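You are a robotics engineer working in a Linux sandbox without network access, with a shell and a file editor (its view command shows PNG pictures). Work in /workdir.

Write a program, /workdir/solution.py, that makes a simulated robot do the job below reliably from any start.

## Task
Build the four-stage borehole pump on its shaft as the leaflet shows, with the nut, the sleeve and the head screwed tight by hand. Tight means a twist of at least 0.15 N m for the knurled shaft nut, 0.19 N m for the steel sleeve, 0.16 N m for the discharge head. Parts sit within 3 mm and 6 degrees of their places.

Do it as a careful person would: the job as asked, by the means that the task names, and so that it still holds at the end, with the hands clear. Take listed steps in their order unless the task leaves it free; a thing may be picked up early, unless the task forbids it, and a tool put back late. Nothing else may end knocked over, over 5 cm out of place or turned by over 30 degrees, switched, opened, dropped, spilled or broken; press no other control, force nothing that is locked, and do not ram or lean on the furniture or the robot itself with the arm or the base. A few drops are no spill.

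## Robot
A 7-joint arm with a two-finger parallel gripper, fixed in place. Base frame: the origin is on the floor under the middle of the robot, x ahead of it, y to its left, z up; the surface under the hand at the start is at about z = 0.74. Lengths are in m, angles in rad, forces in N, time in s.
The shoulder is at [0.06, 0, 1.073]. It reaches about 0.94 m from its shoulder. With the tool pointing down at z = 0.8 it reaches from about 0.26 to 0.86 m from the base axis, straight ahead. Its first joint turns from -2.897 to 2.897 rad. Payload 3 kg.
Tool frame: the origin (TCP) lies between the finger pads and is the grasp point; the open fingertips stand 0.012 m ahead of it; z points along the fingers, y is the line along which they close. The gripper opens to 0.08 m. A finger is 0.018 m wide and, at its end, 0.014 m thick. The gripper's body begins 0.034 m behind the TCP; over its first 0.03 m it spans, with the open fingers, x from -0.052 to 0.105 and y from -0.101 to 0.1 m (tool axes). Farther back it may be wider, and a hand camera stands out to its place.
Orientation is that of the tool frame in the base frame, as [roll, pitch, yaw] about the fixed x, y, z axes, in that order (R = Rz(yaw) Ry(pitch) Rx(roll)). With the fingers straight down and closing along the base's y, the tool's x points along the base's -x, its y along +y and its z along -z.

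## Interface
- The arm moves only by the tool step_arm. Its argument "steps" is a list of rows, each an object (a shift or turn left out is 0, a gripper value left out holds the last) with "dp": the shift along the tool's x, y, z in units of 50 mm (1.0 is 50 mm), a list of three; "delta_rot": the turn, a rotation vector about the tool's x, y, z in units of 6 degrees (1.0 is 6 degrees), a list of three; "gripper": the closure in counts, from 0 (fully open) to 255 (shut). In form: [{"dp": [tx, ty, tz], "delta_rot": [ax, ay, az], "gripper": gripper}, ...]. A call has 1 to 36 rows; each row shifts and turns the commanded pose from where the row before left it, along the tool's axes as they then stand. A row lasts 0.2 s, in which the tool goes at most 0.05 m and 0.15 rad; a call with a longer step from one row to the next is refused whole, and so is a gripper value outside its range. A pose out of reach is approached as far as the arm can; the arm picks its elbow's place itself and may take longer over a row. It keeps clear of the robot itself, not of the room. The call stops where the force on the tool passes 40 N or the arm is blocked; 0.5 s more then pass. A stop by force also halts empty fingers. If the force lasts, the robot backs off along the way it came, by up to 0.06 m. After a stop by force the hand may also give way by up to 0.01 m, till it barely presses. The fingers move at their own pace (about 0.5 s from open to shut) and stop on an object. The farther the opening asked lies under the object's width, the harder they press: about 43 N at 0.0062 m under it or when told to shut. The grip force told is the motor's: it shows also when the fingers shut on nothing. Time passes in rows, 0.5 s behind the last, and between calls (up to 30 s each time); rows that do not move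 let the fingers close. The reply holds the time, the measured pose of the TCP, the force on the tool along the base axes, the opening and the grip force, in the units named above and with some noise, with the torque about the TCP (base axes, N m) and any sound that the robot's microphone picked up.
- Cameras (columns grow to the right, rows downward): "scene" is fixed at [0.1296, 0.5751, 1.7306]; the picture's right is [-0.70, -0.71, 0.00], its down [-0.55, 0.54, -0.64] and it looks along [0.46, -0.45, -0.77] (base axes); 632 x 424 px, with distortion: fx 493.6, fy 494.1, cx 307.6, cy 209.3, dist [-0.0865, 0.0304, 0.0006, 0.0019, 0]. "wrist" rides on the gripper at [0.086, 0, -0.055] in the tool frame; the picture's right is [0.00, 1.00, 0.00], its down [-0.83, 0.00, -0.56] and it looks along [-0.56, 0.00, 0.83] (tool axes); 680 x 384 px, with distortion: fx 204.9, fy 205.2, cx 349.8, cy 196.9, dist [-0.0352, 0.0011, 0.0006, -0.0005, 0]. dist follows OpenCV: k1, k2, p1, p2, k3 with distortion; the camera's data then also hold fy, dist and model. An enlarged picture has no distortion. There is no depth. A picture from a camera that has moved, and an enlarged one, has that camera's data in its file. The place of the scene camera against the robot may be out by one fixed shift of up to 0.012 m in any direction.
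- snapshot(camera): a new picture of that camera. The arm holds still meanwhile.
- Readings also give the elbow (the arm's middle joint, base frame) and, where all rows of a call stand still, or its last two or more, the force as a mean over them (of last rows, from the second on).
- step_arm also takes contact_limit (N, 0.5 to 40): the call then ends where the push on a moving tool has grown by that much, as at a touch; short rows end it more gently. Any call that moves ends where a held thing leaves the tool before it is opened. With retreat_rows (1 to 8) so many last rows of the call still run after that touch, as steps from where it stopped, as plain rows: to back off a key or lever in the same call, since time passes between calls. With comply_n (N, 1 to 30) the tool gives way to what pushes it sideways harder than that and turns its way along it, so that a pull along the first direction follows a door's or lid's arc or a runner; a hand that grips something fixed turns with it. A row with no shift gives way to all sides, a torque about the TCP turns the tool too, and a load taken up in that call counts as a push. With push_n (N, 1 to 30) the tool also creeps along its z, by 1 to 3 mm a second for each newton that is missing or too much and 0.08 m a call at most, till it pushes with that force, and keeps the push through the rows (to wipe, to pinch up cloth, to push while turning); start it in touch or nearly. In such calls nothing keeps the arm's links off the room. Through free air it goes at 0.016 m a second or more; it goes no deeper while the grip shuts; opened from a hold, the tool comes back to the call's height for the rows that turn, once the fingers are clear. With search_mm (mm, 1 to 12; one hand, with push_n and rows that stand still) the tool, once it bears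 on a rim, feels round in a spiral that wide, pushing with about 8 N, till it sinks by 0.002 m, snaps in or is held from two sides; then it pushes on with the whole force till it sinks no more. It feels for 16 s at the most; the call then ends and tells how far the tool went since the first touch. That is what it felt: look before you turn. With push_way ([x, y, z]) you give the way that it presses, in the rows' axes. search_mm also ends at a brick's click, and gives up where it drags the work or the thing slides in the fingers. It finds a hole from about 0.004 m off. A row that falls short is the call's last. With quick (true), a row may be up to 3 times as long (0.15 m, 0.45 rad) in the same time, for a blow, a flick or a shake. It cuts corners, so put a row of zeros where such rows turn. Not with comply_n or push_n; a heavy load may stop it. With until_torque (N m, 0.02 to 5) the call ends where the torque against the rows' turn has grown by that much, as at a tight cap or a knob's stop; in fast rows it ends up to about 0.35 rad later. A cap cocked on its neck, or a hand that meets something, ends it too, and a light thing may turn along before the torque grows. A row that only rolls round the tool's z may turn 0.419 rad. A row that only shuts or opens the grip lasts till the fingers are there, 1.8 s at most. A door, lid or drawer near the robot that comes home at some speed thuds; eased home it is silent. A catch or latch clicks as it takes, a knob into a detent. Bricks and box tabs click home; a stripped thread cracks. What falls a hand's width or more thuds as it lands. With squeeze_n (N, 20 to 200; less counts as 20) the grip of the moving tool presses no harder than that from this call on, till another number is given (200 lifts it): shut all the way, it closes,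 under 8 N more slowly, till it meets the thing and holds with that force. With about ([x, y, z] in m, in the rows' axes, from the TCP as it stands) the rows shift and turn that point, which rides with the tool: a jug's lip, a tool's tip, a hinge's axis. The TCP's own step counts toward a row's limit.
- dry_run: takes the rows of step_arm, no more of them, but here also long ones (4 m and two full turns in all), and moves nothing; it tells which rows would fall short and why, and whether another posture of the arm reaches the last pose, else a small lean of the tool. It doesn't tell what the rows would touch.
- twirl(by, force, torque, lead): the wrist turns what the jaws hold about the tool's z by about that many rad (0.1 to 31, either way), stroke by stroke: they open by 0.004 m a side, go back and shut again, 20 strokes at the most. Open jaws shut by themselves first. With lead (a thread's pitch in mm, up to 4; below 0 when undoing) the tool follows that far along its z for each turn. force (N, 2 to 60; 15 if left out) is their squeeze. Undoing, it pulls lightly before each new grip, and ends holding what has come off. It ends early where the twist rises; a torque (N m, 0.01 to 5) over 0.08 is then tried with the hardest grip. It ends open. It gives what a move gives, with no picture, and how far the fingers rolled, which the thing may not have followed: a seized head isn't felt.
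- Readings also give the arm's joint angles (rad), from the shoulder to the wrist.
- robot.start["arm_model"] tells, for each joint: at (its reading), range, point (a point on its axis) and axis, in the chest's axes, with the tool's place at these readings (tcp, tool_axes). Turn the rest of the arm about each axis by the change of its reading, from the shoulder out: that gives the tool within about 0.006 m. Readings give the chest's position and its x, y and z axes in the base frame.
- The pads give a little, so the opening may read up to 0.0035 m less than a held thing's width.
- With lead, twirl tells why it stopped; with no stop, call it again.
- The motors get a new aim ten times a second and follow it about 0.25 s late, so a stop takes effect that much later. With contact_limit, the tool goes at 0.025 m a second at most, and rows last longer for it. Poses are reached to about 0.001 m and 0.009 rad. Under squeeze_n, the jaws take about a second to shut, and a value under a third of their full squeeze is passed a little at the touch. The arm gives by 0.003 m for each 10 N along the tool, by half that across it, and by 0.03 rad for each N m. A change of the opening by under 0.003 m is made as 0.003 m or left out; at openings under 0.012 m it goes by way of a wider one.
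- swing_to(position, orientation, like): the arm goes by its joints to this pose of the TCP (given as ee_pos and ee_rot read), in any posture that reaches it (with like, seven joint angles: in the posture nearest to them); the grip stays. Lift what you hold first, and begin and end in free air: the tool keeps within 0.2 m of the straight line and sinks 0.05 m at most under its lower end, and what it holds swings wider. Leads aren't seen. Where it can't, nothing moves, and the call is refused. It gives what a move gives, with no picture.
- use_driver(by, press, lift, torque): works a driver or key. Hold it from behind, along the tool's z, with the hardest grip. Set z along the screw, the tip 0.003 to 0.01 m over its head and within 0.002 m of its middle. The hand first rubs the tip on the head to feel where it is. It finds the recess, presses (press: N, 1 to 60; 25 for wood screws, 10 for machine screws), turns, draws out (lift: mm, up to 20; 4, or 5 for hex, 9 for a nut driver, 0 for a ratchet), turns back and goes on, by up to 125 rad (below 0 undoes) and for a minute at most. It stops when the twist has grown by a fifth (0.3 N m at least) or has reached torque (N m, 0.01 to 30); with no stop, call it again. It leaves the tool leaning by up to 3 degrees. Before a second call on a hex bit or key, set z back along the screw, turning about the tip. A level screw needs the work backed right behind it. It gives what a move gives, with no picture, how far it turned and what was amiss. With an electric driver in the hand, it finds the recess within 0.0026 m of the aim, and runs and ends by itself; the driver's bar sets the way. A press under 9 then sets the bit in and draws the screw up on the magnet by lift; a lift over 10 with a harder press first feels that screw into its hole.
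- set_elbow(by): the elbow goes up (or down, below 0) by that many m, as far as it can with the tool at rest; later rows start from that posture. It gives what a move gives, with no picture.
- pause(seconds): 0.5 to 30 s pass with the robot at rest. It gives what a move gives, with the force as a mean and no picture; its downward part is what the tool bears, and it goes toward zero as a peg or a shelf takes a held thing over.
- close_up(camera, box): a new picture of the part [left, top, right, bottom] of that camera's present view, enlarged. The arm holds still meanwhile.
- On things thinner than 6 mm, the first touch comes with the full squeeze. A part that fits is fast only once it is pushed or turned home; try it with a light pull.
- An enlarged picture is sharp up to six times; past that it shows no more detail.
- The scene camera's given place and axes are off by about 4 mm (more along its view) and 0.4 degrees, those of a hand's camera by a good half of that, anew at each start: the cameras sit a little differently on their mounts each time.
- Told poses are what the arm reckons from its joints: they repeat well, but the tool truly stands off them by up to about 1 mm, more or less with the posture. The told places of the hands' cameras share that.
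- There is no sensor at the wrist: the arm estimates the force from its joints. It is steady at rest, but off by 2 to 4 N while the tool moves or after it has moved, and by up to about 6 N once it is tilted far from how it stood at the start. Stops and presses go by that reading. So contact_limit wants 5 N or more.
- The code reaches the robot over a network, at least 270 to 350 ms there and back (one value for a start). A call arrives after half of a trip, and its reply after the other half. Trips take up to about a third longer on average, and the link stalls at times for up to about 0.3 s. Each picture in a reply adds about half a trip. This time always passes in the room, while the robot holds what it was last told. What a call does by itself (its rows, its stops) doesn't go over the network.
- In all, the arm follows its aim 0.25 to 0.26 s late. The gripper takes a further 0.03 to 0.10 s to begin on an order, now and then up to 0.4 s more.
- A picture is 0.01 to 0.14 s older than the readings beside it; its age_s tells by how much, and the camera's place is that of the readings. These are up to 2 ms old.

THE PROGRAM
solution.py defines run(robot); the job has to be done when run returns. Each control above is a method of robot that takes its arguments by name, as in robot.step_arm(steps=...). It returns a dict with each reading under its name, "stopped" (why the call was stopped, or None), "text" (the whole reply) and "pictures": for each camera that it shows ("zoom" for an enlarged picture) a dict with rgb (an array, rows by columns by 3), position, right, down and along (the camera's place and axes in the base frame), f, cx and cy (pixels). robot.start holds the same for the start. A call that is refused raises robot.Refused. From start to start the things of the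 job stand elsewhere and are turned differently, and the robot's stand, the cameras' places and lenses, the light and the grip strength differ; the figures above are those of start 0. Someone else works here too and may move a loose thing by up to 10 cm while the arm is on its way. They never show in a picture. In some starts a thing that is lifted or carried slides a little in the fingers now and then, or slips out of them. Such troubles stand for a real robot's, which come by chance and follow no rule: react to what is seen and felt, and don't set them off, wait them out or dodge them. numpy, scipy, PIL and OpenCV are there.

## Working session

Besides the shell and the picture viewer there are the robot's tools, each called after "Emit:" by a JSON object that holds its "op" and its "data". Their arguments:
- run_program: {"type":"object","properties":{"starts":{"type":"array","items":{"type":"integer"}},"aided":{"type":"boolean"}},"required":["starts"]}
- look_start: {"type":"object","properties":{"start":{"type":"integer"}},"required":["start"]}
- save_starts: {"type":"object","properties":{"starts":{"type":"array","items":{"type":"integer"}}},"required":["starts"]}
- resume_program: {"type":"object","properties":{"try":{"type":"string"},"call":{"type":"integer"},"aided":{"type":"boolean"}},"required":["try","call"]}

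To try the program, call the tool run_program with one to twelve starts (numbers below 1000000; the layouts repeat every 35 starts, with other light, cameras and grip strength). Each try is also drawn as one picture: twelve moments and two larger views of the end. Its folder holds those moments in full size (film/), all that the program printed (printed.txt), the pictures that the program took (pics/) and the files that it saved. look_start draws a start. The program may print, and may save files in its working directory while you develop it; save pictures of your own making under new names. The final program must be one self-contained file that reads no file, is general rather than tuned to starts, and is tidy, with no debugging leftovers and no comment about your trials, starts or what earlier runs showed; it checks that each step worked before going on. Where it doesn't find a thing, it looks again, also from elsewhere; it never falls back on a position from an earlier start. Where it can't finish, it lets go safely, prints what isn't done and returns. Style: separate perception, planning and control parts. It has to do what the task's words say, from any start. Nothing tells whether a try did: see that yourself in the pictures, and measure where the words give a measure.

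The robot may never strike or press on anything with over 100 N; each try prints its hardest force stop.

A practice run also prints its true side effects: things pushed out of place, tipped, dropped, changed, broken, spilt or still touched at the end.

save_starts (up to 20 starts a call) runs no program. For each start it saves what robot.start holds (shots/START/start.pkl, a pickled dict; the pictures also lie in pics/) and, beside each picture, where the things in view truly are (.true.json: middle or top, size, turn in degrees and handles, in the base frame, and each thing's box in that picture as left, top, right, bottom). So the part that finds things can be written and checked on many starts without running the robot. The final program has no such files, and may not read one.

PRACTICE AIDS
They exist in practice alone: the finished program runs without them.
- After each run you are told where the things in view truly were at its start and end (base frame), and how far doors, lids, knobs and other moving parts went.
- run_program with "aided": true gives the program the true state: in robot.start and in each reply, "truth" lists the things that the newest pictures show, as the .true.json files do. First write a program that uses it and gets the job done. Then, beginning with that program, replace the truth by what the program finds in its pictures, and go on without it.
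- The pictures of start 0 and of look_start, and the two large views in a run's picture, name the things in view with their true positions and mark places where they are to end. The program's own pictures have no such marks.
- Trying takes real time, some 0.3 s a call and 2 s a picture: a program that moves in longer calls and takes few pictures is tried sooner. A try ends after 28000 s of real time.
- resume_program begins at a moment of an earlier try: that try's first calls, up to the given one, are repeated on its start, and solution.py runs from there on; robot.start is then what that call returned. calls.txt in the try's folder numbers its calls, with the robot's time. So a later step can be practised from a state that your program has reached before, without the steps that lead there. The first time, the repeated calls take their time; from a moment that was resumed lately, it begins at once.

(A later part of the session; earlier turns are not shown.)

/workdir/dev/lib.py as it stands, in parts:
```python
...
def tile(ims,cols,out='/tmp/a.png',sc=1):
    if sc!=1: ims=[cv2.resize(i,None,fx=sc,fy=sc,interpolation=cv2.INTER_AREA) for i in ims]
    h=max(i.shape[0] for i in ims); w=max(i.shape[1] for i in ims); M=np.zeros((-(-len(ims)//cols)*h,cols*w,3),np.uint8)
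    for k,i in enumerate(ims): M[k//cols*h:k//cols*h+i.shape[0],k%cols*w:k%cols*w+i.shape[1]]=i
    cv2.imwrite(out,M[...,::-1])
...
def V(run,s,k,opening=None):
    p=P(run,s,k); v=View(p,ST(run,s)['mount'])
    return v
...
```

```bash
cd /workdir && cat dev/src/60_plan.py
```

```text
# ======================================================================================
# Planning: reach, clearance, grasps, free places
# ======================================================================================

DOWN = np.diag([-1.0, 1.0, -1.0])
ROLL_RANGE = (-1.75, 3.3)
UPPER_ARM, FOREARM, WRIST_OFFSET, FLANGE, LINK_RADIUS = 0.3266, 0.3928, 0.088, 0.2072, 0.053
FOREARM_KINK, WRIST_REACH = 0.212, 0.714
TRAVEL_Z = 1.0
LEAST_ROOM = 0.003
ROW_SHIFT, ROW_TURN = 0.042, 0.135


def tool_pose(bearing, radius, z, tilt_x=0.0, tilt_y=0.0, roll=0.0):
    """A tool pose in the arm's own terms: its place about the shoulder's vertical, its tilt
    about the outward and the sideways axis, and its roll (0: camera towards the robot)."""
    return Pose(np.array([*(SHOULDER + radius * level(bearing))[:2], z]),
                rot_z(bearing) @ rot([tilt_x, tilt_y, 0]) @ rot_z(roll) @ DOWN)


def arm_terms(pose):
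    """The inverse of tool_pose."""
    bearing = heading(pose.p - SHOULDER)
    R = rot_z(-bearing) @ pose.R @ DOWN
    tilt = unit(np.cross(UP, R[:, 2])) * lean_of(R)
    middle = np.mean(ROLL_RANGE)
    roll = middle + wrap(heading((rot(-tilt) @ R)[:, 0]) - middle)
    return np.array([bearing, gap(pose.p, SHOULDER), pose.p[2], tilt[0], tilt[1], roll])


def path_along(corners, pace):
    """Poses, one a row, that ease the tool along a chain of arm terms."""
    fine = np.vstack([np.linspace(a, b, 8, endpoint=False) for a, b in zip(corners, corners[1:])] + [corners[-1]])
    steps = steps_between([tool_pose(*terms) for terms in fine])
    rows = np.cumsum([0] + [max(np.linalg.norm(s.p) / ROW_SHIFT, np.linalg.norm(rotvec(s.R)) / ROW_TURN, 1e-9)
                            for s in steps]) / pace
    count = 1 if rows[-1] < 0.25 else int(rows[-1]) + 3
    speeds = np.minimum(np.minimum(np.arange(count) + 1, count - np.arange(count)), 3)
    return [tool_pose(*(np.interp(row, rows, column) for column in fine.T))
            for row in rows[-1] * np.cumsum(speeds) / speeds.sum()]


def steps_between(poses):
    return [a.inverse() @ b for a, b in zip(poses, poses[1:])]


def tool_over(point, z, roll=0.0):
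    """The tool pointing down over a point, or as near to that as the arm reaches."""
    return tool_pose(heading(point - SHOULDER), np.clip(gap(point, SHOULDER), 0.32, 0.75), z, roll=roll)


def posture(tool):
    """The arm with its elbow up: the wrist, the axis on which it bends, the forearm's direction,
    and the sine of the angle by which the tool is bent back over the forearm."""
    along = tool.R[:, 2]
    flange = tool.p - FLANGE * along
    wrist = flange - WRIST_OFFSET * level(heading(flange - SHOULDER))
    for _ in range(4):
        span, side = np.linalg.norm(wrist - SHOULDER), level(heading(wrist - SHOULDER) + np.pi / 2)
        dip = np.arccos(min((span ** 2 + FOREARM ** 2 - UPPER_ARM ** 2) / (2 * span * FOREARM), 1))
        forearm = rot((dip + FOREARM_KINK) * side) @ (wrist - SHOULDER) / span
        bend = np.cross(forearm, along)
        hinge = unit(bend * (1 if bend @ side > -abs(along @ side) else -1) + 0.1 * side)
        wrist = flange + WRIST_OFFSET * unit(np.cross(hinge, along))
    return wrist, hinge, forearm, -bend @ side


def within_reach(pose):
    _, radius, _, _, _, roll = arm_terms(pose)
    wrist, _, _, bent_back = posture(pose)
    return (np.linalg.norm(wrist - SHOULDER) < WRIST_REACH and bent_back < 0.3 and ROLL_RANGE[0] < roll < ROLL_RANGE[1]
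            and min(radius, gap(pose.p - FLANGE * pose.R[:, 2], SHOULDER)) > 0.25)


def box_points(low, high):
    """Points on the faces of a box, about a centimetre apart."""
    axes = [np.linspace(a, b, int((b - a) / 0.012) + 2) for a, b in zip(low, high)]
    grid = np.stack(np.meshgrid(*axes), axis=-1).reshape(-1, 3)
    return grid[(np.isclose(grid, low) | np.isclose(grid, high)).any(axis=1)]


PALM_POINTS = np.vstack([
    box_points([-0.027, -0.102, -0.055], [0.027, 0.102, -0.034]),
    box_points([-0.032, -0.102, -0.105], [0.032, 0.102, -0.06])[::2],
    box_points([0.07, -0.018, -0.085], [0.107, 0.018, -0.046]),
    box_points([0.035, -0.006, -0.11], [0.07, 0.006, -0.075]),
    box_points([-0.053, -0.03, -0.085], [-0.03, 0.03, -0.046])])
WRIST_POINTS = np.vstack([prism(Pose(-z * UP), 0.068, 0, sides=12) for z in (0.13, 0.17, 0.21, 0.25, 0.29)])
BODY_POINTS = np.vstack([PALM_POINTS, WRIST_POINTS])


def finger_points(opening):
    section = [(0, 0.012), (0.007, 0.012), (0.014, 0.012), (0.015, 0.003), (0.017, -0.006),
               (0.023, -0.014), (0.028, -0.023), (0, 0), (0, -0.01)]
    return np.array([[x, side * (opening / 2 + y), z]
                     for y, z in section for x in (-0.009, 0, 0.009) for side in (-1, 1)])


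def forearm_points(tool):
    """Middles of balls of LINK_RADIUS that cover the wrist's joints and the forearm, which
    passes the wrist on its left."""
    wrist, hinge, forearm, _ = posture(tool)
    balls = np.array([(-0.04, 0), (0, -0.003), (0, 0.04), (0, 0.085), (0.05, 0.08), (0.1, 0.07), (0.15, 0.055),
                      (0.2, 0.035), (0.21, -0.005), (0.26, 0)])
    return wrist + balls @ [-forearm, hinge]


def distance_to_cylinder(points, pose, radius, height):
    x, y, z = ((points - pose.p) @ pose.R).T
    out, beyond = np.hypot(x, y) - radius, np.maximum(z - height, -z)
    return (np.hypot(np.maximum(out, 0), np.maximum(beyond, 0)) + np.minimum(np.maximum(out, beyond), 0)).min()


def distance_to_thing(points, thing):
    return distance_to_cylinder(points, thing.pose, thing.kind.shape.radius, thing.kind.shape.height)


def clearance(bench, points, but=None):
    """The least distance from these points to the stand, the leaflet and the loose parts."""
    x, y, z = bench.stand.inverse().apply(points).T
    distances = [np.max([np.abs(x) - 0.055, np.abs(y) - 0.055, z - 0.011], axis=0).min(),
                 distance_to_cylinder(points, bench.stand, 0.036, 0.017),
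                 distance_to_cylinder(points, bench.stand, 0.029, bench.stack_top - TABLE_Z),
                 distance_to_cylinder(points, bench.stand, 0.005, SHAFT_TOP - TABLE_Z)]
    if bench.leaflet:
        x, y, z = bench.leaflet.inverse().apply(points).T
        face = (z * LEAFLET_DEPTH - x * LEAFLET_HEIGHT) / np.hypot(LEAFLET_DEPTH, LEAFLET_HEIGHT)
        distances.append(np.max([face, np.abs(y) - LEAFLET_HALF_WIDTH, z - LEAFLET_HEIGHT], axis=0).min() - 0.008)
    middle = points.mean(axis=0)
    return min(distances + [distance_to_thing(points, t) for t in bench.things
                            if t is not but and gap(t.centre, middle) < 0.35])


def too_low_by(tool, opening=0.0):
    """How far the tool has to rise for fingertips, palm and wrist to keep clear of the bench."""
    lowest = min((points @ tool.R[2]).min() - margin for points, margin in (
        (finger_points(opening), 0.002), (PALM_POINTS, 0.005), (WRIST_POINTS, 0.028)))
    return max(TABLE_Z - tool.p[2] - lowest, 0.0)


def arm_room(bench, tool):
    """The room that the wrist and the forearm have with the tool at this pose."""
    points = forearm_points(tool)
    return min(clearance(bench, points), points[:, 2].min() - TABLE_Z) - LINK_RADIUS


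def hand_room(bench, tool, opening, thing):
    """The room that the hand has at this pose, about a thing; 0 where it would touch."""
    body, fingers = tool.apply(BODY_POINTS), tool.apply(finger_points(opening))
    near_thing = min(distance_to_cylinder(body, thing.pose @ Pose(z0 * MM * UP), max(r0, r1) * MM, (z1 - z0) * MM)
                     for z0, z1, r0, r1, _ in thing.kind.shape.bodies)
    if too_low_by(tool, opening) > 1e-6 or near_thing < 0.0025:
        return 0.0
    return clearance(bench, np.vstack([body, fingers]), but=thing)


def grasp_room(bench, tool, opening, thing, cautious):
    """The room that hand and arm have at a grasp and on the way to it. To be `cautious` is to
    allow for an elbow that does not stand quite where it is expected."""
    allowance = (0.005 + 0.02 * lean_of(DOWN @ tool.R)) * cautious
    return min(min(hand_room(bench, pose, opening, thing), arm_room(bench, pose) - allowance)
               for pose in (tool, backed_off(tool)))


def backed_off(tool):
    """Where the tool comes from on its way to a grasp, and goes to after it."""
    return tool.shifted(0.03 * UP - 0.025 * tool.R[:, 2])


def skyline(bench, points, margin):
    """The height of what may stand under these points, or within `margin` of that."""
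    heights = np.full(len(points), TABLE_Z + 2 * HEAD_SHAPE.radius)
    towers = [(bench.stand.p, max(bench.stack_top, SHAFT_TOP))] + [
        (t.centre, t.outline()[:, 2].max()) for t in bench.things if t.kind is SLEEVE]
    for middle, top in towers:
        over = np.linalg.norm((points - middle)[:, :2], axis=1) < SLEEVE_SHAPE.radius + margin
        heights = np.maximum(heights, top * over)
    if bench.leaflet:
        x, y, _ = bench.leaflet.inverse().apply(points).T
        face = TABLE_Z + LEAFLET_HEIGHT * np.minimum((x + margin) / LEAFLET_DEPTH, 1)
        heights = np.maximum(heights, face * (np.abs(y) < LEAFLET_HALF_WIDTH + margin))
    return heights


def passing_height(bench, tool, load):
    """The least height of the tool at which hand, load and forearm pass over everything."""
    hand = np.vstack([BODY_POINTS, finger_points(0.08)] + ([load.outline()] if load else []))
    return tool.p[2] + 0.011 + max((skyline(bench, points, size + 0.03) + size - points[:, 2]).max()
                                   for points, size in ((tool.apply(hand), 0), (forearm_points(tool), LINK_RADIUS)))


def plan_crossing(bench, start, goal, load, height=None):
    """Poses that lead across the bench, from over one set of arm terms to over another: at the
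    height given, else high with an empty hand and no higher than need be with a load."""
    terms = np.linspace(start, goal, len(path_along([start, goal], 0.5)) + 1)
    if height:
        heights = np.full(len(terms), height)
    else:
        heights = np.array([passing_height(bench, tool_pose(*t).at_height(0.9), load) for t in terms])
        heights = np.maximum(maximum_filter1d(heights, 3), 0 if load else TRAVEL_Z)
    heights[[0, -1]] = np.maximum(heights[[0, -1]], [start[2], goal[2]])
    terms[:, 2] = np.minimum(np.maximum.accumulate(heights), np.maximum.accumulate(heights[::-1])[::-1])
    return [tool_pose(*t) for t in terms]


def awkwardness(tool, roll):
    """How much the wrist has to do for a pose: rolling, and tilting, above all inwards."""
    _, _, _, tilt_x, tilt_y, needed = arm_terms(tool)
    return (0.1 * abs(needed - roll) + 0.4 * max(abs(needed - 0.6) - 1.8, 0)
            + 0.5 * np.hypot(tilt_x, tilt_y) + 0.6 * max(tilt_y, 0))


def ways_to_rest(load, either_end):
    """How a held thing can be put on the bench, the best way first: the cost, which grows with
    the lean that it will be left at, and the tool's pose for a place at the origin."""
    kind, axis, ways = load.kind, load.pose.R[:, 2], []
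    for rest in kind.rests:
        left_at = min(rest, 180 - rest) if either_end else rest
        most = kind.rights_itself if left_at == 0 else kind.settles
        for slack, side in itertools.product(range(-most, most + 1, 5), (1, -1)):
            pitch = wrap(side * (rest + slack) * DEG - np.arctan2(-axis[0], -axis[2]))
            if abs(pitch) > 100 * DEG or not 0 <= rest + slack <= 180:
                continue
            R = DOWN @ rot([0, pitch, 0])
            part = load.moved(Pose(np.zeros(3), R))
            tool = Pose(-part.centre, R).at_height(TABLE_Z + kind.shape.depth_below(part.pose.R) - part.pose.p[2])
            fall = too_low_by(tool)
            if fall < min(0.012, 0.0005 * (kind.rights_itself + 2)):
                cost = 0.06 * left_at + 1.2 * abs(slack) / max(most, 5) + 0.5 * abs(pitch) + 100 * fall
                ways.append((cost, tool.shifted(fall * UP)))
    return sorted(ways, key=lambda way: way[0])


@dataclass
class Grasp:
    """A way to take a thing. Unless it is `straight`, it serves to turn or move the thing."""
    tool: Pose
    width: float
    opening: float
    straight: bool
    cost: float


def straight_grasps(thing):
    """Tool poses that take an upright thing along its axis; a hexagon by its flats."""
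    turns = np.arange(0, 360, 60 if thing.kind.hexagon else 15)
    return [thing.pose @ Pose(thing.kind.grip_height * UP, rot_z(turn * DEG) @ DOWN) for turn in turns]


def slanted_grasps(thing, either_end):
    """Tool poses that take a thing across its axis, each with the cost of what it leads to."""
    kind, axis = thing.kind, thing.pose.R[:, 2]
    frame = Pose(thing.pose.p, rot_z(heading(axis)) @ rot([0, lean_of(thing.pose.R), 0]))
    on_end, far = abs(axis[2]) > 0.95, gap(thing.centre, SHOULDER) > 0.8
    heights = [kind.grip_height] if thing.upright else np.array(kind.waists) * MM
    for height, pitch, spin in itertools.product(heights, range(-180, 180, 5), [0] if on_end else [0, -20, 20, -40, 40]):
        lever = 15 * abs(height - kind.shape.height / 2) * (kind is SLEEVE)
        for half_turn in (0,) if on_end else (0, 180):
            tool = frame @ Pose(height * UP, rot_z((spin + half_turn) * DEG) @ DOWN @ rot([0, pitch * DEG, 0]))
            lift = too_low_by(tool, 2 * kind.shape.radius + 0.018)
            off_pad = np.abs(lift * tool.R[2, ::2]) > ([0.003, 0.004] if thing.upright else [0.007, 0.0095])
            if tool.R[2, 2] > 0.01 or off_pad.any():
                continue
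            tool = tool.shifted(lift * UP)
            for outcome, _ in ways_to_rest(thing.moved(tool.inverse()), either_end)[:1]:
                cost = 2 + outcome + lever + 60 * lift + 1.5 * abs(tool.R[2, 1])
                for turn in range(0, 360, 5 if far else 15) if on_end else (0,):
                    grasp = Pose(frame.p, rot_z(turn * DEG)) @ Pose(-frame.p) @ tool
                    yield grasp, cost
                    if far and on_end and abs(pitch) >= 25:
                        yield grasp.shifted(-0.006 * level(heading(grasp.R[:, 2]))), cost + 1


def plan_grasps(bench, thing, roll, either_end, tight_ones=True):
    """Yields the grasps that lie within reach with hand and arm clear, the best first."""
    kind = thing.kind
    width = kind.width if thing.upright else 2 * kind.shape.radius

    def with_room(choices, straight, cautious):
        found = []
        for tool, cost in sorted(((t, c + awkwardness(t, roll)) for t, c in choices), key=lambda c: c[1]):
            if len(found) == 12:
                break
            if not (within_reach(tool) and within_reach(tool.at_height(TRAVEL_Z))):
                continue
            for margin in (0.018, 0.010):
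                room = grasp_room(bench, tool, width + margin, thing, cautious)
                if room > LEAST_ROOM:
                    cramped = 120 * max(0.016 - room, 0) + 40 * (0.018 - margin)
                    found.append(Grasp(tool, width, width + margin, straight, cost + cramped))
                    break
        return sorted(found, key=lambda grasp: grasp.cost)

    for cautious in (True, False) if tight_ones else (True,):
        if thing.upright:
            yield from with_room([(tool, 0) for tool in straight_grasps(thing)], True, cautious)
        yield from with_room(slanted_grasps(thing, either_end), False, cautious)


def can_grasp(bench, thing, tight_ones=True):
    return any(plan_grasps(bench, thing, 0.0, thing.kind.even, tight_ones))


def things_in_the_way(bench, thing):
    """The neighbours that keep the hand from the best grasp of a thing."""
    for grasp in plan_grasps(bench.with_only([thing]), thing, 0.0, thing.kind.even):
        return [other for other in bench.things if other is not thing and grasp_room(
            bench.with_only([other]), grasp.tool, grasp.opening, thing, False) < LEAST_ROOM + 0.005]
    return []


def free_places(bench, near):
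    """Bare places on the bench that the pump does not hide, the roomiest and handiest first."""
    away = heading(bench.stand.p - SHOULDER)
    places = np.array([tool_pose(away + a, r, TABLE_Z).p
                       for r in np.arange(0.42, 0.73, 0.025) for a in np.arange(-60, 61, 3) * DEG])
    rated = []
    for place, inside in zip(places, bench.edge_distance(places)):
        room = min(clearance(bench, place + np.outer([0.02, 0.1], UP)), inside - 0.03,
                   gap(place, bench.stand.p) - 0.1)
        behind, beside, _ = (place - bench.stand.p) @ rot_z(away)
        if room > 0.04 and (behind < 0 or abs(beside) > 0.17):
            far = max(gap(place, SHOULDER) - 0.56, 0)
            rated.append((gap(place, near) + 6 * max(0.13 - room, 0) + 3 * far, place))
    return [place for _, place in sorted(rated, key=lambda r: r[0])]


def plan_set_down(bench, load, either_end, near, roll):
    """Yields tool poses that put a held thing on a free place, as upright as it can be left."""
    places = free_places(bench, near)[:60]
    for _, resting in ways_to_rest(load, either_end)[:4]:
        for place in places:
            tools = [Pose(place * [1, 1, 0], rot_z(heading(place - SHOULDER) + turn)) @ resting
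                     for turn in np.arange(0, 360, 30) * DEG]
            outward = level(heading(place - SHOULDER))
            for tool in sorted(tools, key=lambda t: awkwardness(t, roll) + abs(t.R @ load.pose.R[:, 2] @ outward)):
                thing = load.moved(tool)
                if (within_reach(tool) and within_reach(tool.at_height(TRAVEL_Z))
                        and clearance(bench, thing.outline()) > 0.025
                        and min(clearance(bench, pose.apply(BODY_POINTS)) for pose in (tool, backed_off(tool))) > 0.02
                        and arm_room(bench, tool) > 0.03
                        and bench.edge_distance(tool.apply(-0.25 * UP[None]))[0] > 0):
                    yield tool


def plan_mounting(axis, load, roll):
    """The pose of the part on the pump's axis for which the tool needs to roll least."""
    step = 60 if load.kind is IMPELLER else 10
    poses = turned(axis, np.arange(0, 360, step) * DEG)
    wanted = np.clip(roll, -0.9, 2.4)
    return min(poses, key=lambda pose: abs(arm_terms(pose @ load.pose.inverse())[5] - wanted))
```

```bash
cd /workdir && cat > /tmp/y3.py <<'E'
import re,glob,collections,numpy as np
by=collections.defaultdict(list); first=collections.defaultdict(list)
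for d in sorted(glob.glob('runs/0[3-4]*_start*')):
    r=int(d[5:8])
    if r<32: continue
    try: L=open(d+'/printed.txt').read().splitlines()
    except: continue
    cur=None;tight=False;mounted=False
    for i,l in enumerate(L):
        m=re.search(r'STEP \d+ (\w+ \w+)',l)
        if m: cur=m[1]
        if 'rose to the torque' in l: tight=True
        if 'foot at' in l: mounted=True
        m=re.search(r'on pump \[\s*(\S+)\s+(\S+)\s+(\S+?)\s*\] (\S+) (\S+)',l)
        if m:
            if tight: by[cur].append((round(float(m[3]),1),d[5:]))
            if mounted and float(m[5])>.6: first[cur].append(round(float(m[3]),1))
            tight=mounted=False
for k,v in by.items(): print(k,len(v),sorted(v)[:2],sorted(v)[-6:])
for k,v in first.items(): print(k,len(v),np.percentile(v,[0,5,25,50,75,95,100]).round(1), sorted(v)[-5:])
print(sorted(first['discharge head'])); print(sorted(first['shaft nut']))
E
python3 /tmp/y3.py
```

```text
shaft nut 60 [(-0.5, '033_start1'), (-0.5, '034_start13')] [(2.0, '033_start7'), (2.0, '033_start7'), (2.4, '033_start7'), (2.5, '033_start7'), (2.5, '033_start7'), (3.1, '033_start7')]
steel sleeve 73 [(-0.6, '033_start6'), (-0.6, '038_start47')] [(0.1, '045_start89'), (0.2, '038_start40'), (0.2, '045_start52'), (0.3, '034_start7'), (0.3, '038_start44'), (0.4, '045_start35')]
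discharge head 41 [(-0.3, '033_start6'), (-0.2, '032_start5')] [(0.4, '045_start73'), (0.5, '038_start42'), (0.5, '038_start44'), (0.5, '045_start35'), (0.6, '038_start40'), (1.6, '045_start76')]
stage impeller 196 [-0.9 -0.5 -0.3 -0.1  0.3  0.8  1.3] [0.9, 0.9, 1.0, 1.1, 1.3]
diffuser bowl 190 [-1.6 -0.8 -0.4 -0.2  0.1  0.7  1.1] [0.9, 0.9, 1.0, 1.1, 1.1]
shaft bush 47 [-1.3 -0.9 -0.2  0.2  0.6  0.7  1. ] [0.7, 0.7, 0.7, 1.0, 1.0]
shaft nut 51 [-0.5  0.2  5.7  5.8  6.2  6.6  7. ] [6.3, 6.5, 6.7, 7.0, 7.0]
valve seat 44 [-0.6 -0.5 -0.4 -0.2 -0.1  0.1  0.3] [0.0, 0.1, 0.1, 0.2, 0.3]
check valve 49 [0.3 0.4 0.7 0.8 1.  1.2 1.4] [1.1, 1.1, 1.2, 1.4, 1.4]
steel sleeve 73 [3.8 4.  4.1 4.3 4.5 4.7 5.3] [4.7, 4.7, 4.8, 5.0, 5.3]
discharge head 72 [-0.2 -0.1  0.1  4.5  4.8  5.   5.3] [5.0, 5.1, 5.1, 5.2, 5.3]
[-0.2, -0.2, -0.1, -0.1, -0.1, -0.1, -0.1, -0.0, 0.0, 0.0, 0.0, 0.0, -0.0, -0.0, 0.0, 0.1, 0.1, 0.1, 0.1, 0.1, 0.1, 0.1, 0.2, 0.2, 0.2, 0.2, 0.3, 0.4, 0.4, 0.4, 0.6, 4.4, 4.4, 4.5, 4.5, 4.5, 4.5, 4.5, 4.5, 4.6, 4.6, 4.7, 4.7, 4.7, 4.7, 4.7, 4.7, 4.8, 4.8, 4.8, 4.8, 4.8, 4.8, 4.8, 4.8, 4.8, 4.8, 4.9, 4.9, 4.9, 4.9, 4.9, 4.9, 4.9, 4.9, 5.0, 5.0, 5.0, 5.1, 5.1, 5.2, 5.3]
[-0.5, -0.3, 0.2, 0.3, 5.1, 5.4, 5.4, 5.5, 5.5, 5.5, 5.6, 5.7, 5.7, 5.7, 5.7, 5.7, 5.7, 5.7, 5.7, 5.8, 5.8, 5.8, 5.8, 5.8, 5.8, 5.8, 5.8, 5.8, 5.9, 5.9, 5.9, 5.9, 6.0, 6.0, 6.0, 6.0, 6.0, 6.1, 6.2, 6.2, 6.2, 6.2, 6.2, 6.3, 6.3, 6.3, 6.3, 6.5, 6.7, 7.0, 7.0]
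```

```bash
cd /workdir && grep -E "^\[(4[7-9][0-9]|5[0-9][0-9]|6[0-9][0-9]|7[0-9][0-9]|8[0-9][0-9]|9[0-9][0-9]) |^Step" runs/045_start83/printed.txt | grep -vE "settle|  feel|hover|grip first|changed by as much|swung" | cut -c1-150 | awk 'NR>2' | head -130
```

```text
Step 13: no thread is found; the steel sleeve has to be turned over.
[471 1001 p103]   on pump [-0.3048  0.0777 -0.922 ] 0.38602733186674476 0.92
[475 1057 p103]    twirl [ 0.6046 -0.1508  0.9232] 0.071 -12.008 5
[477 1058 p104]   on pump [-0.15  0.26  2.16] 0.09642923711415065 0.99
[481 1123 p104]    twirl [ 0.6039 -0.1509  0.9258] 0.0707 -12.008 5
[483 1125 p105]   on pump [-0.31  0.32  4.18] 0.023304837708521164 0.98
[488 1133 p105]    grip 0.0554 29.2
[489 1135 p105]    ! stopped in row 4: the held thing left the tool; the commanded pose is  None [ 0.606  -0.1509  0.9584] [ 0.7  0.  -0.3] 0.0052 
Step 13: the steel sleeve slipped in the fingers.
[489 1135 p105] STEP 12 steel sleeve [-0.302, 0.194, 0.033, 2.131, -0.009, 0.819, -1.475]
[503 1159 p111] survey [('head', 0.572, 0.075)]
[506 1165 p112]   on pump [-0.95  0.08  3.57] 0.5316891847204747 0.93
[510 1226 p112]    twirl [ 0.603  -0.1488  0.9319] 0.071 -12.008 5
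[512 1228 p113]   on pump [-0.1   0.14  3.77] 0.06721859116810215 0.98
[516 1300 p113]    twirl [ 0.6046 -0.1507  0.9333] 0.0707 -12.008 5
[518 1301 p114]   on pump [-0.11  0.41  4.  ] 0.07580892102733525 0.97
[523 1309 p114]    grip 0.0556 29.1
[527 1313 p115]   on pump [-0.1   0.33  4.  ] 0.07754267879827081 0.97
[535 1388 p115]    twirl [ 0.6051 -0.1498  0.933 ] 0.0702 -12.008 6
[537 1390 p116]   on pump [0.1  0.17 3.9 ] 0.02085510099298333 0.96
[542 1398 p116]    grip 0.0564 35.7
[546 1402 p117]   on pump [0.1  0.18 3.78] 0.02361250604992739 0.95
[550 1472 p117]    twirl [ 0.6047 -0.1509  0.9289] 0.0715 -11.519 7
[552 1474 p118]   on pump [-0.2   0.24  4.29] 0.1708362255498928 0.97
Step 13: the steel sleeve does not come off the pump.
[552 1474 p118] STEP 12 steel sleeve [-0.529, 0.168, 0.265, 2.117, -0.059, 0.864, -3.306]
[554 1476 p119]   on pump [ 0.61 -0.26  3.48] 0.35096856510075425 0.89
[558 1501 p119]    ! it has come off its thread and is still held None [ 0.6042 -0.151   0.9309] [0.6 0.6 0.9] 0.0562 
[558 1501 p119]    twirl [ 0.6042 -0.151   0.9309] 0.0562 -4.189 2
[560 1504 p119]    grip 0.0562 35.6
[562 1511 p119]   set down [-0.69  0.55  0.88  0.    0.    2.09] 0
[565 1519 p120]   in hand [-1.1  -1.91  5.62] [ 0.3345 -0.2324 -0.0001] 0.91
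[566 1519 p120]   set down [-0.69  0.54  0.88 -0.   -0.    2.09] 0
[568 1521 p121]   in hand [-0.3136 -0.0791 -0.0898] [ 0.0572 -0.0992 -0.    ] 0.94
[571 1528 p121] STEP 12 steel sleeve [-0.658, 0.169, -0.031, 2.231, 0.0, 0.737, -2.1]
[574 1532 p122]   on pump [-0.01 -0.27 -2.22] 0.24372672555207028 0.48
[576 1535 p123]   on pump [ 0.04  0.32 -3.92] 0.22174065250530445 0.0
[579 1542 p123]    probe 0.0341 0.0336 0.1
[582 1545 p124]   on pump [-0.7005 -0.4509 -0.4271] 0.30329381562082736 0.81
[584 1547 p125]   on pump [ 0.0492 -0.3994  0.0198] 0.13064926713862787 0.99
[587 1551 p126]   look steel sleeve [ 0.4798 -0.3474  0.8105] [-0.4326 -0.9082] 0 [0.86, 0.86]
[588 1551 p126]   grasp [-0.69  0.54  0.88  0.    0.    2.03] True 0.074 0.0
[593 1560 p127]    grip 0.0564 30.2
[596 1566 p128]   in hand [0.2435 0.1762 0.7521] [-0.2752  0.1302  0.0002] 0.95
[604 1582 p128]   foot at 48.75
[607 1585 p129]   on pump [-0.17  0.48  3.8 ] 0.07463160495562916 0.99
[609 1587 p130]   on pump [ 1.1245 -0.3689  0.6862] 0.24515266165045438 0.97
[613 1662 p130]    ! the twist at the wrist rose to the torque asked for None [ 0.6045 -0.1507  0.9198] [ 0.5  0.2 -0.4] 0.071 
[613 1662 p130]    twirl [ 0.6045 -0.1507  0.9198] 0.071 18.71 8
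[615 1663 p131]   on pump [ 0.0212 -0.0971 -0.5808] 0.11193133620306239 0.95
[615 1663 p131] STEP 13 discharge head [-0.101, 0.166, -0.175, 2.114, 0.037, 0.866, 0.401]
[618 1668 p132]   look discharge head [0.5736 0.0761 0.7592] [1.54 1.57] 0 [0.95, 0.95, 0.52]
[619 1668 p132]   grasp [ 0.1471  0.5192  0.776  -0.      0.     -0.5249] True 0.061 0.0
[623 1679 p133]    grip 0.0421 29.9
[626 1684 p134]   in hand [-0.2452 -0.4155  1.2516] [ 0.0602 -0.1532  0.0613] 0.94
[634 1695 p134]   foot at 178.65
[637 1698 p135]   on pump [ 0.5552 -0.0523  0.0103] 0.2131896354506572 0.96
Step 13: no thread is found; the steel sleeve has to be turned over.
[637 1698 p135] STEP 12 steel sleeve [-0.084, 0.122, -0.192, 2.086, 0.033, 0.939, 0.581]
[639 1700 p136]   on pump [ 0.6413 -0.0515  0.0344] 0.23344118031467326 0.96
[646 1709 p136]    grip 0.0421 28.0
[648 1711 p136]   set down [ 0.1481  0.5194  0.7755  0.0012  0.0021 -0.5238] 0
[651 1717 p137]   in hand [ 0.0578 -0.51    0.6971] [ 0.0188 -0.0834 -0.1928] 0.96
[654 1723 p137] STEP 12 steel sleeve [0.136, 0.346, 0.01, 2.33, -0.007, 0.464, 0.529]
[657 1728 p138]   on pump [-0.2987  0.2253 -0.9636] 0.3718765620810283 0.92
[661 1784 p138]    twirl [ 0.6045 -0.1503  0.9236] 0.0702 -12.008 5
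[663 1786 p139]   on pump [0.02 0.32 2.3 ] 0.09847805919566555 0.97
[667 1851 p139]    twirl [ 0.6046 -0.1507  0.926 ] 0.0702 -12.008 5
[669 1852 p140]   on pump [0.15 0.31 4.  ] 0.08195245390512057 0.98
[674 1860 p140]    grip 0.0554 28.5
[675 1863 p140]    ! stopped in row 5: the held thing left the tool; the commanded pose is  None [ 0.6056 -0.1517  0.9765] [-0.4  1.3  1.2] 0.0 
Step 13: the steel sleeve slipped in the fingers.
[675 1863 p140] STEP 12 steel sleeve [-0.36, 0.164, 0.091, 2.117, -0.024, 0.859, -1.424]
[689 1887 p146] survey [('head', 0.571, 0.074)]
[692 1891 p147]   on pump [-0.99  0.12  2.4 ] 0.6093814523422315 0.93
[696 1952 p147]    twirl [ 0.6053 -0.1515  0.9329] 0.0712 -12.008 5
[698 1954 p148]   on pump [0.02 0.15 3.8 ] 0.060024146301085386 0.97
[706 2030 p148]    twirl [ 0.6044 -0.1512  0.9349] 0.0715 -12.008 5
[708 2032 p149]   on pump [0.01 0.42 4.09] 0.09062761479730815 0.97
[714 2041 p149]    grip 0.0554 35.2
[718 2045 p150]   on pump [0.02 0.4  4.15] 0.08150033872175014 0.96
[722 2079 p150]    ! it turns too hard, or the strokes slip, at about 1.04 N m None [ 0.605 -0.15   0.927] [-0.6  0.2 -0.5] 0.0699 
[722 2079 p150]    twirl [ 0.605 -0.15   0.927] 0.0699 -1.815 4
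[724 2080 p151]   on pump [0.24 0.19 4.02] 0.08012774959427832 0.96
[729 2088 p151]    grip 0.0559 35.7
[733 2092 p152]   on pump [0.13 0.16 4.19] 0.023592627170469286 0.97
[737 2164 p152]    twirl [ 0.6071 -0.1499  0.9335] 0.071 -12.008 6
[739 2166 p153]   on pump [0.15 0.03 3.92] 0.03902032608262368 0.95
Step 13: the steel sleeve does not come off the pump.
[739 2166 p153] STEP 12 steel sleeve [-0.229, 0.164, -0.044, 2.117, 0.009, 0.862, -0.606]
[741 2169 p154]   on pump [-0.89 -0.43  3.36] 0.5783064266704263 0.91
[747 2231 p154]    twirl [ 0.6042 -0.1506  0.9337] 0.071 -12.008 5
[749 2233 p155]   on pump [-0.37  0.13  4.06] 0.11701892557063878 0.97
[753 2305 p155]    twirl [ 0.6048 -0.1491  0.9314] 0.0715 -12.008 5
[755 2307 p156]   on pump [-0.16  0.54  4.1 ] 0.07566468658027402 0.98
[764 2319 p156]    grip 0.0556 36.4
[768 2324 p157]   on pump [-0.07  0.38  4.2 ] 0.09738891547741575 0.98
[772 2391 p157]    twirl [ 0.6037 -0.1502  0.9309] 0.0702 -10.996 7
[774 2392 p158]   on pump [-0.47  0.29  3.86] 0.13594540631453614 0.97
[779 2401 p158]    grip 0.0554 29.1
[781 2409 p158]   set down [-0.69  0.55  0.88 -0.   -0.    2.09] 0
[784 2415 p159]   in hand [-0.3489 -0.4624 -0.2832] [0.026  0.0156 0.    ] 0.93
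[787 2421 p159] STEP 12 steel sleeve [-0.609, 0.185, -0.08, 2.229, 0.016, 0.726, -2.105]
[790 2426 p160]   on pump [ 0.1423 -0.2796 -1.1115] 0.4880712176446327 0.48
[792 2428 p161]   on pump [-0.1   0.36 -2.21] 0.32997533956968544 0.32
[795 2435 p161]    probe 0.0333 0.0336 0.1
[798 2438 p162]   on pump [-0.4152  0.3159 -0.1568] 0.26750280270684645 0.82
[800 2439 p163]   on pump [ 0.0048 -0.6037  0.1514] 0.120267843436152 0.98
[803 2444 p164]   look steel sleeve [ 0.481  -0.3472  0.8105] [ 0.0606 -0.5618] 0 [0.85, 0.86]
[804 2444 p164]   grasp [-0.69  0.55  0.88  0.    0.    2.  ] True 0.074 0.0
[809 2453 p165]    grip 0.0559 29.2
[812 2459 p166]   in hand [ 0.0817 -0.8017  0.2704] [ 0.0113  0.1769 -0.    ] 0.97
[820 2475 p166]   foot at 49.33
[823 2478 p167]   on pump [-0.13  0.48  4.12] 0.07776299807105828 0.98
[825 2480 p168]   on pump [-0.3451 -0.987   0.3247] 0.26852717214100175 0.98
[829 2557 p168]    ! the twist at the wrist rose to the torque asked for None [ 0.6041 -0.1503  0.9218] [ 0.   1.3 -0.9] 0.0702 
[829 2557 p168]    twirl [ 0.6041 -0.1503  0.9218] 0.0702 18.797 8
[831 2558 p169]   on pump [-0.0107 -0.1423 -0.4721] 0.12909396408071888 0.95
[831 2558 p169] STEP 13 discharge head [-0.052, 0.166, -0.223, 2.119, 0.047, 0.86, 0.323]
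[834 2563 p170]   look discharge head [0.5747 0.0762 0.7592] [3.46 2.59] 0 [0.94, 0.94, 0.56]
[835 2563 p170]   grasp [ 0.147   0.5203  0.776  -0.     -0.     -0.5178] True 0.061 0.0
[839 2574 p171]    grip 0.0421 29.5
[842 2579 p172]   in hand [-0.2005  0.6544  0.3692] [ 0.0591 -0.0506 -0.1185] 0.97
[849 2589 p172]   foot at 178.93
[852 2592 p173]   on pump [ 0.2144 -0.2573 -0.1715] 0.34355389595709007 0.95
Step 13: no thread is found; the steel sleeve has to be turned over.
[852 2592 p173] STEP 12 steel sleeve [-0.044, 0.126, -0.23, 2.084, 0.033, 0.939, 0.585]
[854 2593 p174]   on pump [ 0.2586 -0.2276 -0.1659] 0.31085663282973286 0.96
[858 2600 p174]    grip 0.0421 28.4
[860 2602 p174]   set down [ 0.1471  0.5198  0.7755  0.0011  0.0019 -0.5228] 0
```

```bash
cd /workdir && grep -E "^\[(17[0-9]|18[0-9]|19[0-9]|20[0-9]|21[0-5]) |^Step 7" runs/045_start76/printed.txt | grep -vE "settle|hover|grip first|changed by as much|swung" | cut -c1-220
```

```text
[173 317 p44]    feel [ 0.5724  0.1696 -0.7   ] [-2.  -1.6  2.6]
[174 319 p44]    grip 0.015 26.1
[176 324 p44]    ! stopped in row 10: the held thing left the tool; the commanded pose is thud [ 0.4523 -0.4168  0.8713] [-0.9  0.7  1.8] 0.0 
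Step 7: the stage impeller slipped in the fingers.
[176 324 p44] STEP 6 stage impeller [-1.059, 0.377, 0.241, 2.138, -0.141, 0.639, -1.318]
[190 350 p50] survey [('seat', 0.235, -0.277), ('impeller', 0.459, -0.392), ('bush', 0.38, -0.349), ('sleeve', 0.172, -0.681), ('valve', 0.267, -0.616), ('head', 0.421, -0.623), ('bowl', 0.103, -0.786), ('nut', 0.52, -0.
[193 356 p51]   on pump [-0.32 -0.13 -3.23] 1.0540110560801796 0.0
[195 358 p52]   on pump [-0.3  -0.29 -1.81] 0.8188597802469079 0.38
[197 362 p52]    feel [ 0.0489  0.0538 -0.4   ] [-0.4  0.7  3.8]
[198 364 p52]    probe 0.0117 0.0096 0.0
[199 366 p52]    grip 0.0046 24.5
Step 7: the fingers missed the stage impeller on the pump.
[199 366 p52] STEP 6 stage impeller [-0.977, 0.297, -0.054, 2.11, 0.028, 0.735, -0.01]
[200 367 p52]    ! stopped in row 2: the held thing left the tool; the commanded pose is  None [ 0.3559 -0.4967  0.9359] [-0.3 -0.1  1.5] 0.0 
[200 367 p52]    short [-1.0335  0.5782  0.9359  0.0016 -0.003  -0.0081] [-1.0317  0.5786  0.97    0.      0.     -0.0098] [-0.976, 0.26, -0.059, 2.101, 0.024, 0.777, -0.009]
Step 7: the arm did not get where it was sent.
[200 367 p52] STEP 6 stage impeller [-0.976, 0.26, -0.059, 2.101, 0.024, 0.777, -0.009]
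[202 368 p53]   on pump [-0.27 -0.18 -3.31] 1.4016624656129733 0.0
[204 370 p54]   on pump [-0.29 -0.34 -1.74] 1.0084683841395436 0.41
[206 375 p54]    feel [-0.1511 -0.0462 -0.7   ] [-0.4 -0.5  4.7]
[207 377 p54]    probe 0.0112 0.0096 0.0
[211 382 p55]   look stage impeller [ 0.4676 -0.3961  0.751 ] [ 8.69 -3.89] 0 [0.91, 0.91, 0.62]
[212 382 p55]   grasp [-0.7712  0.5684  0.764  -0.      0.      0.4368] True 0.034 0.0
```

```bash
cd /workdir && grep -h "probe" runs/0[34]*/printed.txt | cut -c1-80 | awk '{print $5,$6,$7}' | sort | uniq -c | sort -k4 -n | tail -40 | column -c 200; cat dev/dbg.py; cat dev/exp/one.py; cat dev/build.py
```

```text
import pickle, traceback
np.set_printoptions(precision=4, suppress=True, linewidth=200)
CALLS = [0, 0.0, 0]; GUARD = [0, 0]
_survey = Builder.survey
def _counted_survey(self, *a, **k):
    GUARD[1] += 1; return _survey(self, *a, **k)
Builder.survey = _counted_survey
def log(*a):
    print("[%d %.0f p%d]" % tuple(CALLS), *[np.round(x, 2 if np.abs(x).max() > 1.3 else 4) if isinstance(x, (np.ndarray, np.floating)) else x for x in a])
class Counted:
    def __init__(s, r): s._r = r; s.start = r.start; s.Refused = r.Refused
    def __getattr__(s, n):
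        def f(**k):
            CALLS[0] += 1
            if GUARD[1] > 4 + GUARD[0]: raise RuntimeError("guard")
            r = getattr(s._r, n)(**k)
            CALLS[1] = r.get("time_s", CALLS[1]); CALLS[2] += len(r.get("pictures") or ())
            return r
        return f
def checkpoint(b, number):
    if number != getattr(b, '_last', None): GUARD[0] = GUARD[1]
    b._last = number
    B = b.bench; pp = lambda p: p and (p.p, p.R)
    pickle.dump(dict(mount=b.arm.mount, axis=pp(b.axis), stand=pp(B.stand), leaflet=pp(B.leaflet), top=B.top, stack=B.stack_top, middle=B.middle,
                     things=[(t.kind.name, pp(t.pose)) for t in B.things], call=CALLS[0], done=b.done, tops={k.name: v for k, v in b.tops.items()}, undo=[STEPS.index(x) for x in b.to_undo]), open("state%03d.pkl" % CALLS[0], "wb"))
    log("STEP", number, STEPS[number].kind.name if number < len(STEPS) else "", b.arm.reply["joint angles"])
def restore(b, d):
    K = {s.kind.name: s.kind for s in STEPS}
    b.arm.mount = d["mount"]; b.axis = Pose(*d["axis"]); b.bench = B = Bench(Pose(*d["stand"]), d["leaflet"] and Pose(*d["leaflet"]))
    b.done = d.get("done", FIRST); b.tops = {K[n]: v for n, v in d.get("tops", {}).items()}; b.to_undo = [STEPS[i] for i in d.get("undo", [])]; B.top = d["top"]; B.stack_top = d["stack"]; B.middle = d["middle"]; B.things = [Thing(K[n], Pose(*p)) for n, p in d["things"]]
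_run = run
def run(robot):
    try:
        if STATE:
            import base64, zlib
            d = pickle.loads(zlib.decompress(base64.b64decode(STATE))); CALLS[0] = d["call"]
            b = Builder(Counted(robot)); restore(b, d)
            if "experiment" in globals(): experiment(b)
            else:
                b.assemble()
                b.arm.move(b.arm.pose.at_height(1.08))
        else: _run(Counted(robot))
    except Exception:
        print(traceback.format_exc()[-1200:])
    print("END", CALLS, " " * 2000)
def experiment(b):
    del STEPS[b.done + 1:]
    global TRIES_PER_STEP
    TRIES_PER_STEP = 5
    b.assemble(); b.withdraw()
# build.py final | dev [run step [experiment.py]]
import sys,glob,base64,zlib,pickle
src=''.join(open(f).read() for f in sorted(glob.glob('/workdir/dev/src/*.py')))
if sys.argv[1]=='final':
    src=''.join(l for l in src.splitlines(True) if not l.rstrip().endswith('#dbg'))
else:
    src+=open('/workdir/dev/dbg.py').read()
    if len(sys.argv)>2:
        d=glob.glob('/workdir/runs/%03d_start%s'%(int(sys.argv[2].split(':')[0]),(sys.argv[2].split(':')+['*'])[1]))[0]; f=(glob.glob(d+'/state%02d.pkl'%int(sys.argv[3]))+glob.glob(d+'/state%03d.pkl'%int(sys.argv[3])))[0]
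        b=open(f,'rb').read(); print(d,'call',pickle.loads(b)['call'])
        src+='STATE=%r\nFIRST=%d\n'%(base64.b64encode(zlib.compress(b)),int(sys.argv[3]))
        if len(sys.argv)>4: src+=open(sys.argv[4]).read()
    else: src+='STATE=None\n'
compile(src,'solution.py','exec'); open('/workdir/solution.py','w').write(src)bash: column: command not found
```

```bash
cd /workdir && for s in 52 89; do grep -E "^\[3[2-9][0-9] |^\[40[0-9] |^Step 12" runs/045_start$s/printed.txt | grep -vE "settle|hover|grip first|changed by as much|swung|survey" | awk '/STEP 11/{p=1} /STEP 12/{p=0} p' | cut -c1-150; echo; done
```

```text
[331 770 p72] STEP 11 check valve [0.922, 0.328, -0.246, 1.927, 0.103, 0.901, 0.883]
[334 776 p73]   look check valve [0.4638 0.7159 0.752 ] [2.71 3.97] 0 [0.95, 0.95, 0.73]
[335 776 p73]   grasp [ 1.0572  0.8219  0.765  -0.0876 -0.151  -0.5257] False 0.032 2.2
[339 785 p74]    feel [0.2191 0.1013 0.8   ] [-0.1 -0.2  0.4]
[340 787 p74]    grip 0.0129 24.6
[341 787 p74]   set down [ 1.1128  0.545   0.7654 -0.0889 -0.1542 -0.5231] 0
[345 794 p75]   in hand [ 0.1306  0.786  -0.5841] [0.0122 0.2027 0.    ] 0.87
[346 797 p75]    feel [0.2497 0.3591 0.6655] [ 1.3 -1.4  3.8]
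[350 802 p76]   look check valve [0.299  0.4905 0.752 ] [-1.39  0.62] 0 [0.94, 0.94, 0.68]
[351 802 p76]   grasp [ 1.1173  0.5456  0.765   0.     -0.     -0.4265] True 0.032 0.0
[354 810 p77]    feel [ 0.0969 -0.4338  0.2   ] [ 1.2 -0.1  0.9]
[355 812 p77]    grip 0.0129 25.7
[358 817 p78]   in hand [ 0.3378  0.5285 -0.0533] [ 0.018   0.2991 -0.    ] 0.93
[364 824 p78]    feel [0.4653 0.4178 0.5475] [-0.7 -1.5 -0.1]
[368 829 p78]    feel [0.2653 0.0178 0.2475] [ 0.9 -0.9  2.3]
[368 829 p78]   foot at 172.75
[371 832 p79]   on pump [-1.53  3.4   1.25] 0.29123224345944787 0.97
Step 12: the check valve is not in its place.
[371 832 p79] STEP 11 check valve [0.929, 0.302, -0.253, 1.909, 0.094, 0.946, 0.367]
[373 833 p80]   on pump [-1.52  3.33  1.06] 0.2852068810337189 0.95
[375 837 p80]    feel [ 0.6524  0.4444 -0.4629] [ 1.5 -1.5  0.7]
[378 841 p80]    grip 0.0129 24.2
[379 842 p80]    feel [ 0.2    -0.1     0.5629] [ 1.1 -1.9 -1.9]
[381 844 p81]   in hand [-0.02 -1.86  0.62] [ 0.028   0.5297 -0.    ] 0.92
[387 851 p81]    feel [0.3984 0.1494 0.5555] [ 0.4 -1.4  0.4]
[393 858 p81]    feel [-0.0016  0.0494  0.9555] [ 1.4 -0.9  1.1]
[393 858 p81]   foot at 173.46
[396 861 p82]   on pump [-0.47  1.35  0.99] 0.27073753241757714 0.96

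[330 731 p72] STEP 11 check valve [0.176, 0.141, -0.274, 2.192, 0.054, 0.817, 0.92]
[333 736 p73]   look check valve [0.5832 0.2452 0.752 ] [3.8  4.26] 0 [0.96, 0.96, 0.71]
[334 736 p73]   grasp [ 0.4383  0.5778  0.765  -0.     -0.     -0.9619] True 0.032 0.0
[337 743 p74]    feel [ 0.1999  0.0847 -0.3   ] [ 0.5  1.8 -1. ]
[338 745 p74]    grip 0.0131 23.0
[341 750 p75]   in hand [ 0.2026  0.7566 -0.0241] [-0.0005  0.4643  0.    ] 0.93
[343 754 p75]    feel [-0.1041  0.1837 -0.3735] [ 1.4  1.5 -1.6]
[345 756 p75]    feel [-0.1041  0.2837  0.3265] [1.2 1.9 0.2]
[345 756 p75]   foot at 172.83
[348 760 p76]   on pump [-5.45 -2.84  0.4 ] 0.11053408033990184 0.96
Step 12: the check valve is not in its place.
[348 760 p76] STEP 11 check valve [0.213, 0.112, -0.311, 2.173, 0.047, 0.864, 0.923]
[350 761 p77]   on pump [-5.25 -2.75  0.44] 0.1227161871090811 0.96
[352 765 p77]    feel [ 0.0696  0.329  -0.041 ] [2.7 2.  0.2]
[354 767 p77]    grip 0.0131 22.7
[355 769 p77]    feel [-0.2   -0.5   -0.659] [ 0.4  2.  -2.3]
[357 770 p78]   in hand [-0.39  0.37 -9.77] [-0.0055 -0.0949 -0.    ] 0.23
Step 12: the check valve sits askew in the fingers.
[357 770 p78] STEP 11 check valve [0.208, 0.173, -0.298, 2.176, 0.073, 0.805, 0.913]
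[359 772 p78]   set down [ 0.3333  0.4503  0.7655  0.0028  0.0016 -1.0538] 0
[362 777 p79]   in hand [ -0.21   0.45 -10.55] [-0.0047 -0.0167 -0.    ] 0.2
[363 780 p79]    feel [ 0.96 -0.35  1.39] [0.5 0.9 3.7]
[369 790 p80]   on pump [-4.28  5.5  -4.  ] 0.04964666839238519 0.0
[371 792 p81]   on pump [-4.84  6.4  -3.35] 0.11992452143960709 0.0
[373 796 p81]    feel [ 0.1696 -0.171  -0.2   ] [ 2.1  2.5 -0.7]
[374 797 p81]    probe 0.0092 0.0084 0.1
[377 800 p82]   on pump [ 0.8763 -0.0352 -0.4353] 0.19578767503245384 0.96
[380 804 p83]   look check valve [0.4871 0.1474 0.752 ] [4.61 4.87] 0 [0.9, 0.89, 0.66]
[381 804 p83]   grasp [ 0.3322  0.4518  0.765  -0.     -0.     -1.023 ] True 0.032 0.0
[384 812 p84]    feel [ 0.8151 -0.0121 -0.2   ] [0.8 1.5 0.9]
[385 813 p84]    grip 0.0126 23.1
[388 818 p85]   in hand [0.1682 0.8128 0.1285] [-0.0046  0.3668  0.    ] 0.91
[391 823 p85]    feel [0.1486 0.5021 0.0699] [ 1.9  2.6 -0.5]
[394 826 p85]    feel [-0.5514  0.2021  0.0699] [0.4 2.  0.6]
[394 826 p85]   foot at 172.57
[397 829 p86]   on pump [-0.6793  0.277   0.6726] 0.12541634306512728 0.97
```

```bash
cd /workdir && grep -h "probe" runs/0[34]*/printed.txt | awk '{print $5,$6,$7}' | sort -k3 -n | tr '\n' ';' | cut -c1-1800; cat > /tmp/y4.py <<'E'
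exec(open('/workdir/dev/lib.py').read())
ims=[V(45,89,k).rgb for k in (75,76,78,79)]+[V(45,52,k).rgb for k in (79,82)]
tile(ims,2,sc=.75)
E
python3 /tmp/y4.py
```

```text
0.0099 0.0096 0.0;0.0112 0.0096 0.0;0.0117 0.0096 0.0;0.013 0.013199999999999998 0.0;0.0137 0.013199999999999998 0.0;0.0335 0.0336 0.0;0.0335 0.0336 0.0;0.0338 0.0336 0.0;0.0338 0.0336 0.0;0.0338 0.0336 0.0;0.034 0.0336 0.0;0.034 0.0336 0.0;0.0092 0.0084 0.1;0.0101 0.0096 0.1;0.0258 0.025799999999999997 0.1;0.0333 0.0336 0.1;0.0338 0.0336 0.1;0.0341 0.0336 0.1;0.0211 0.013199999999999998 20.5;
```

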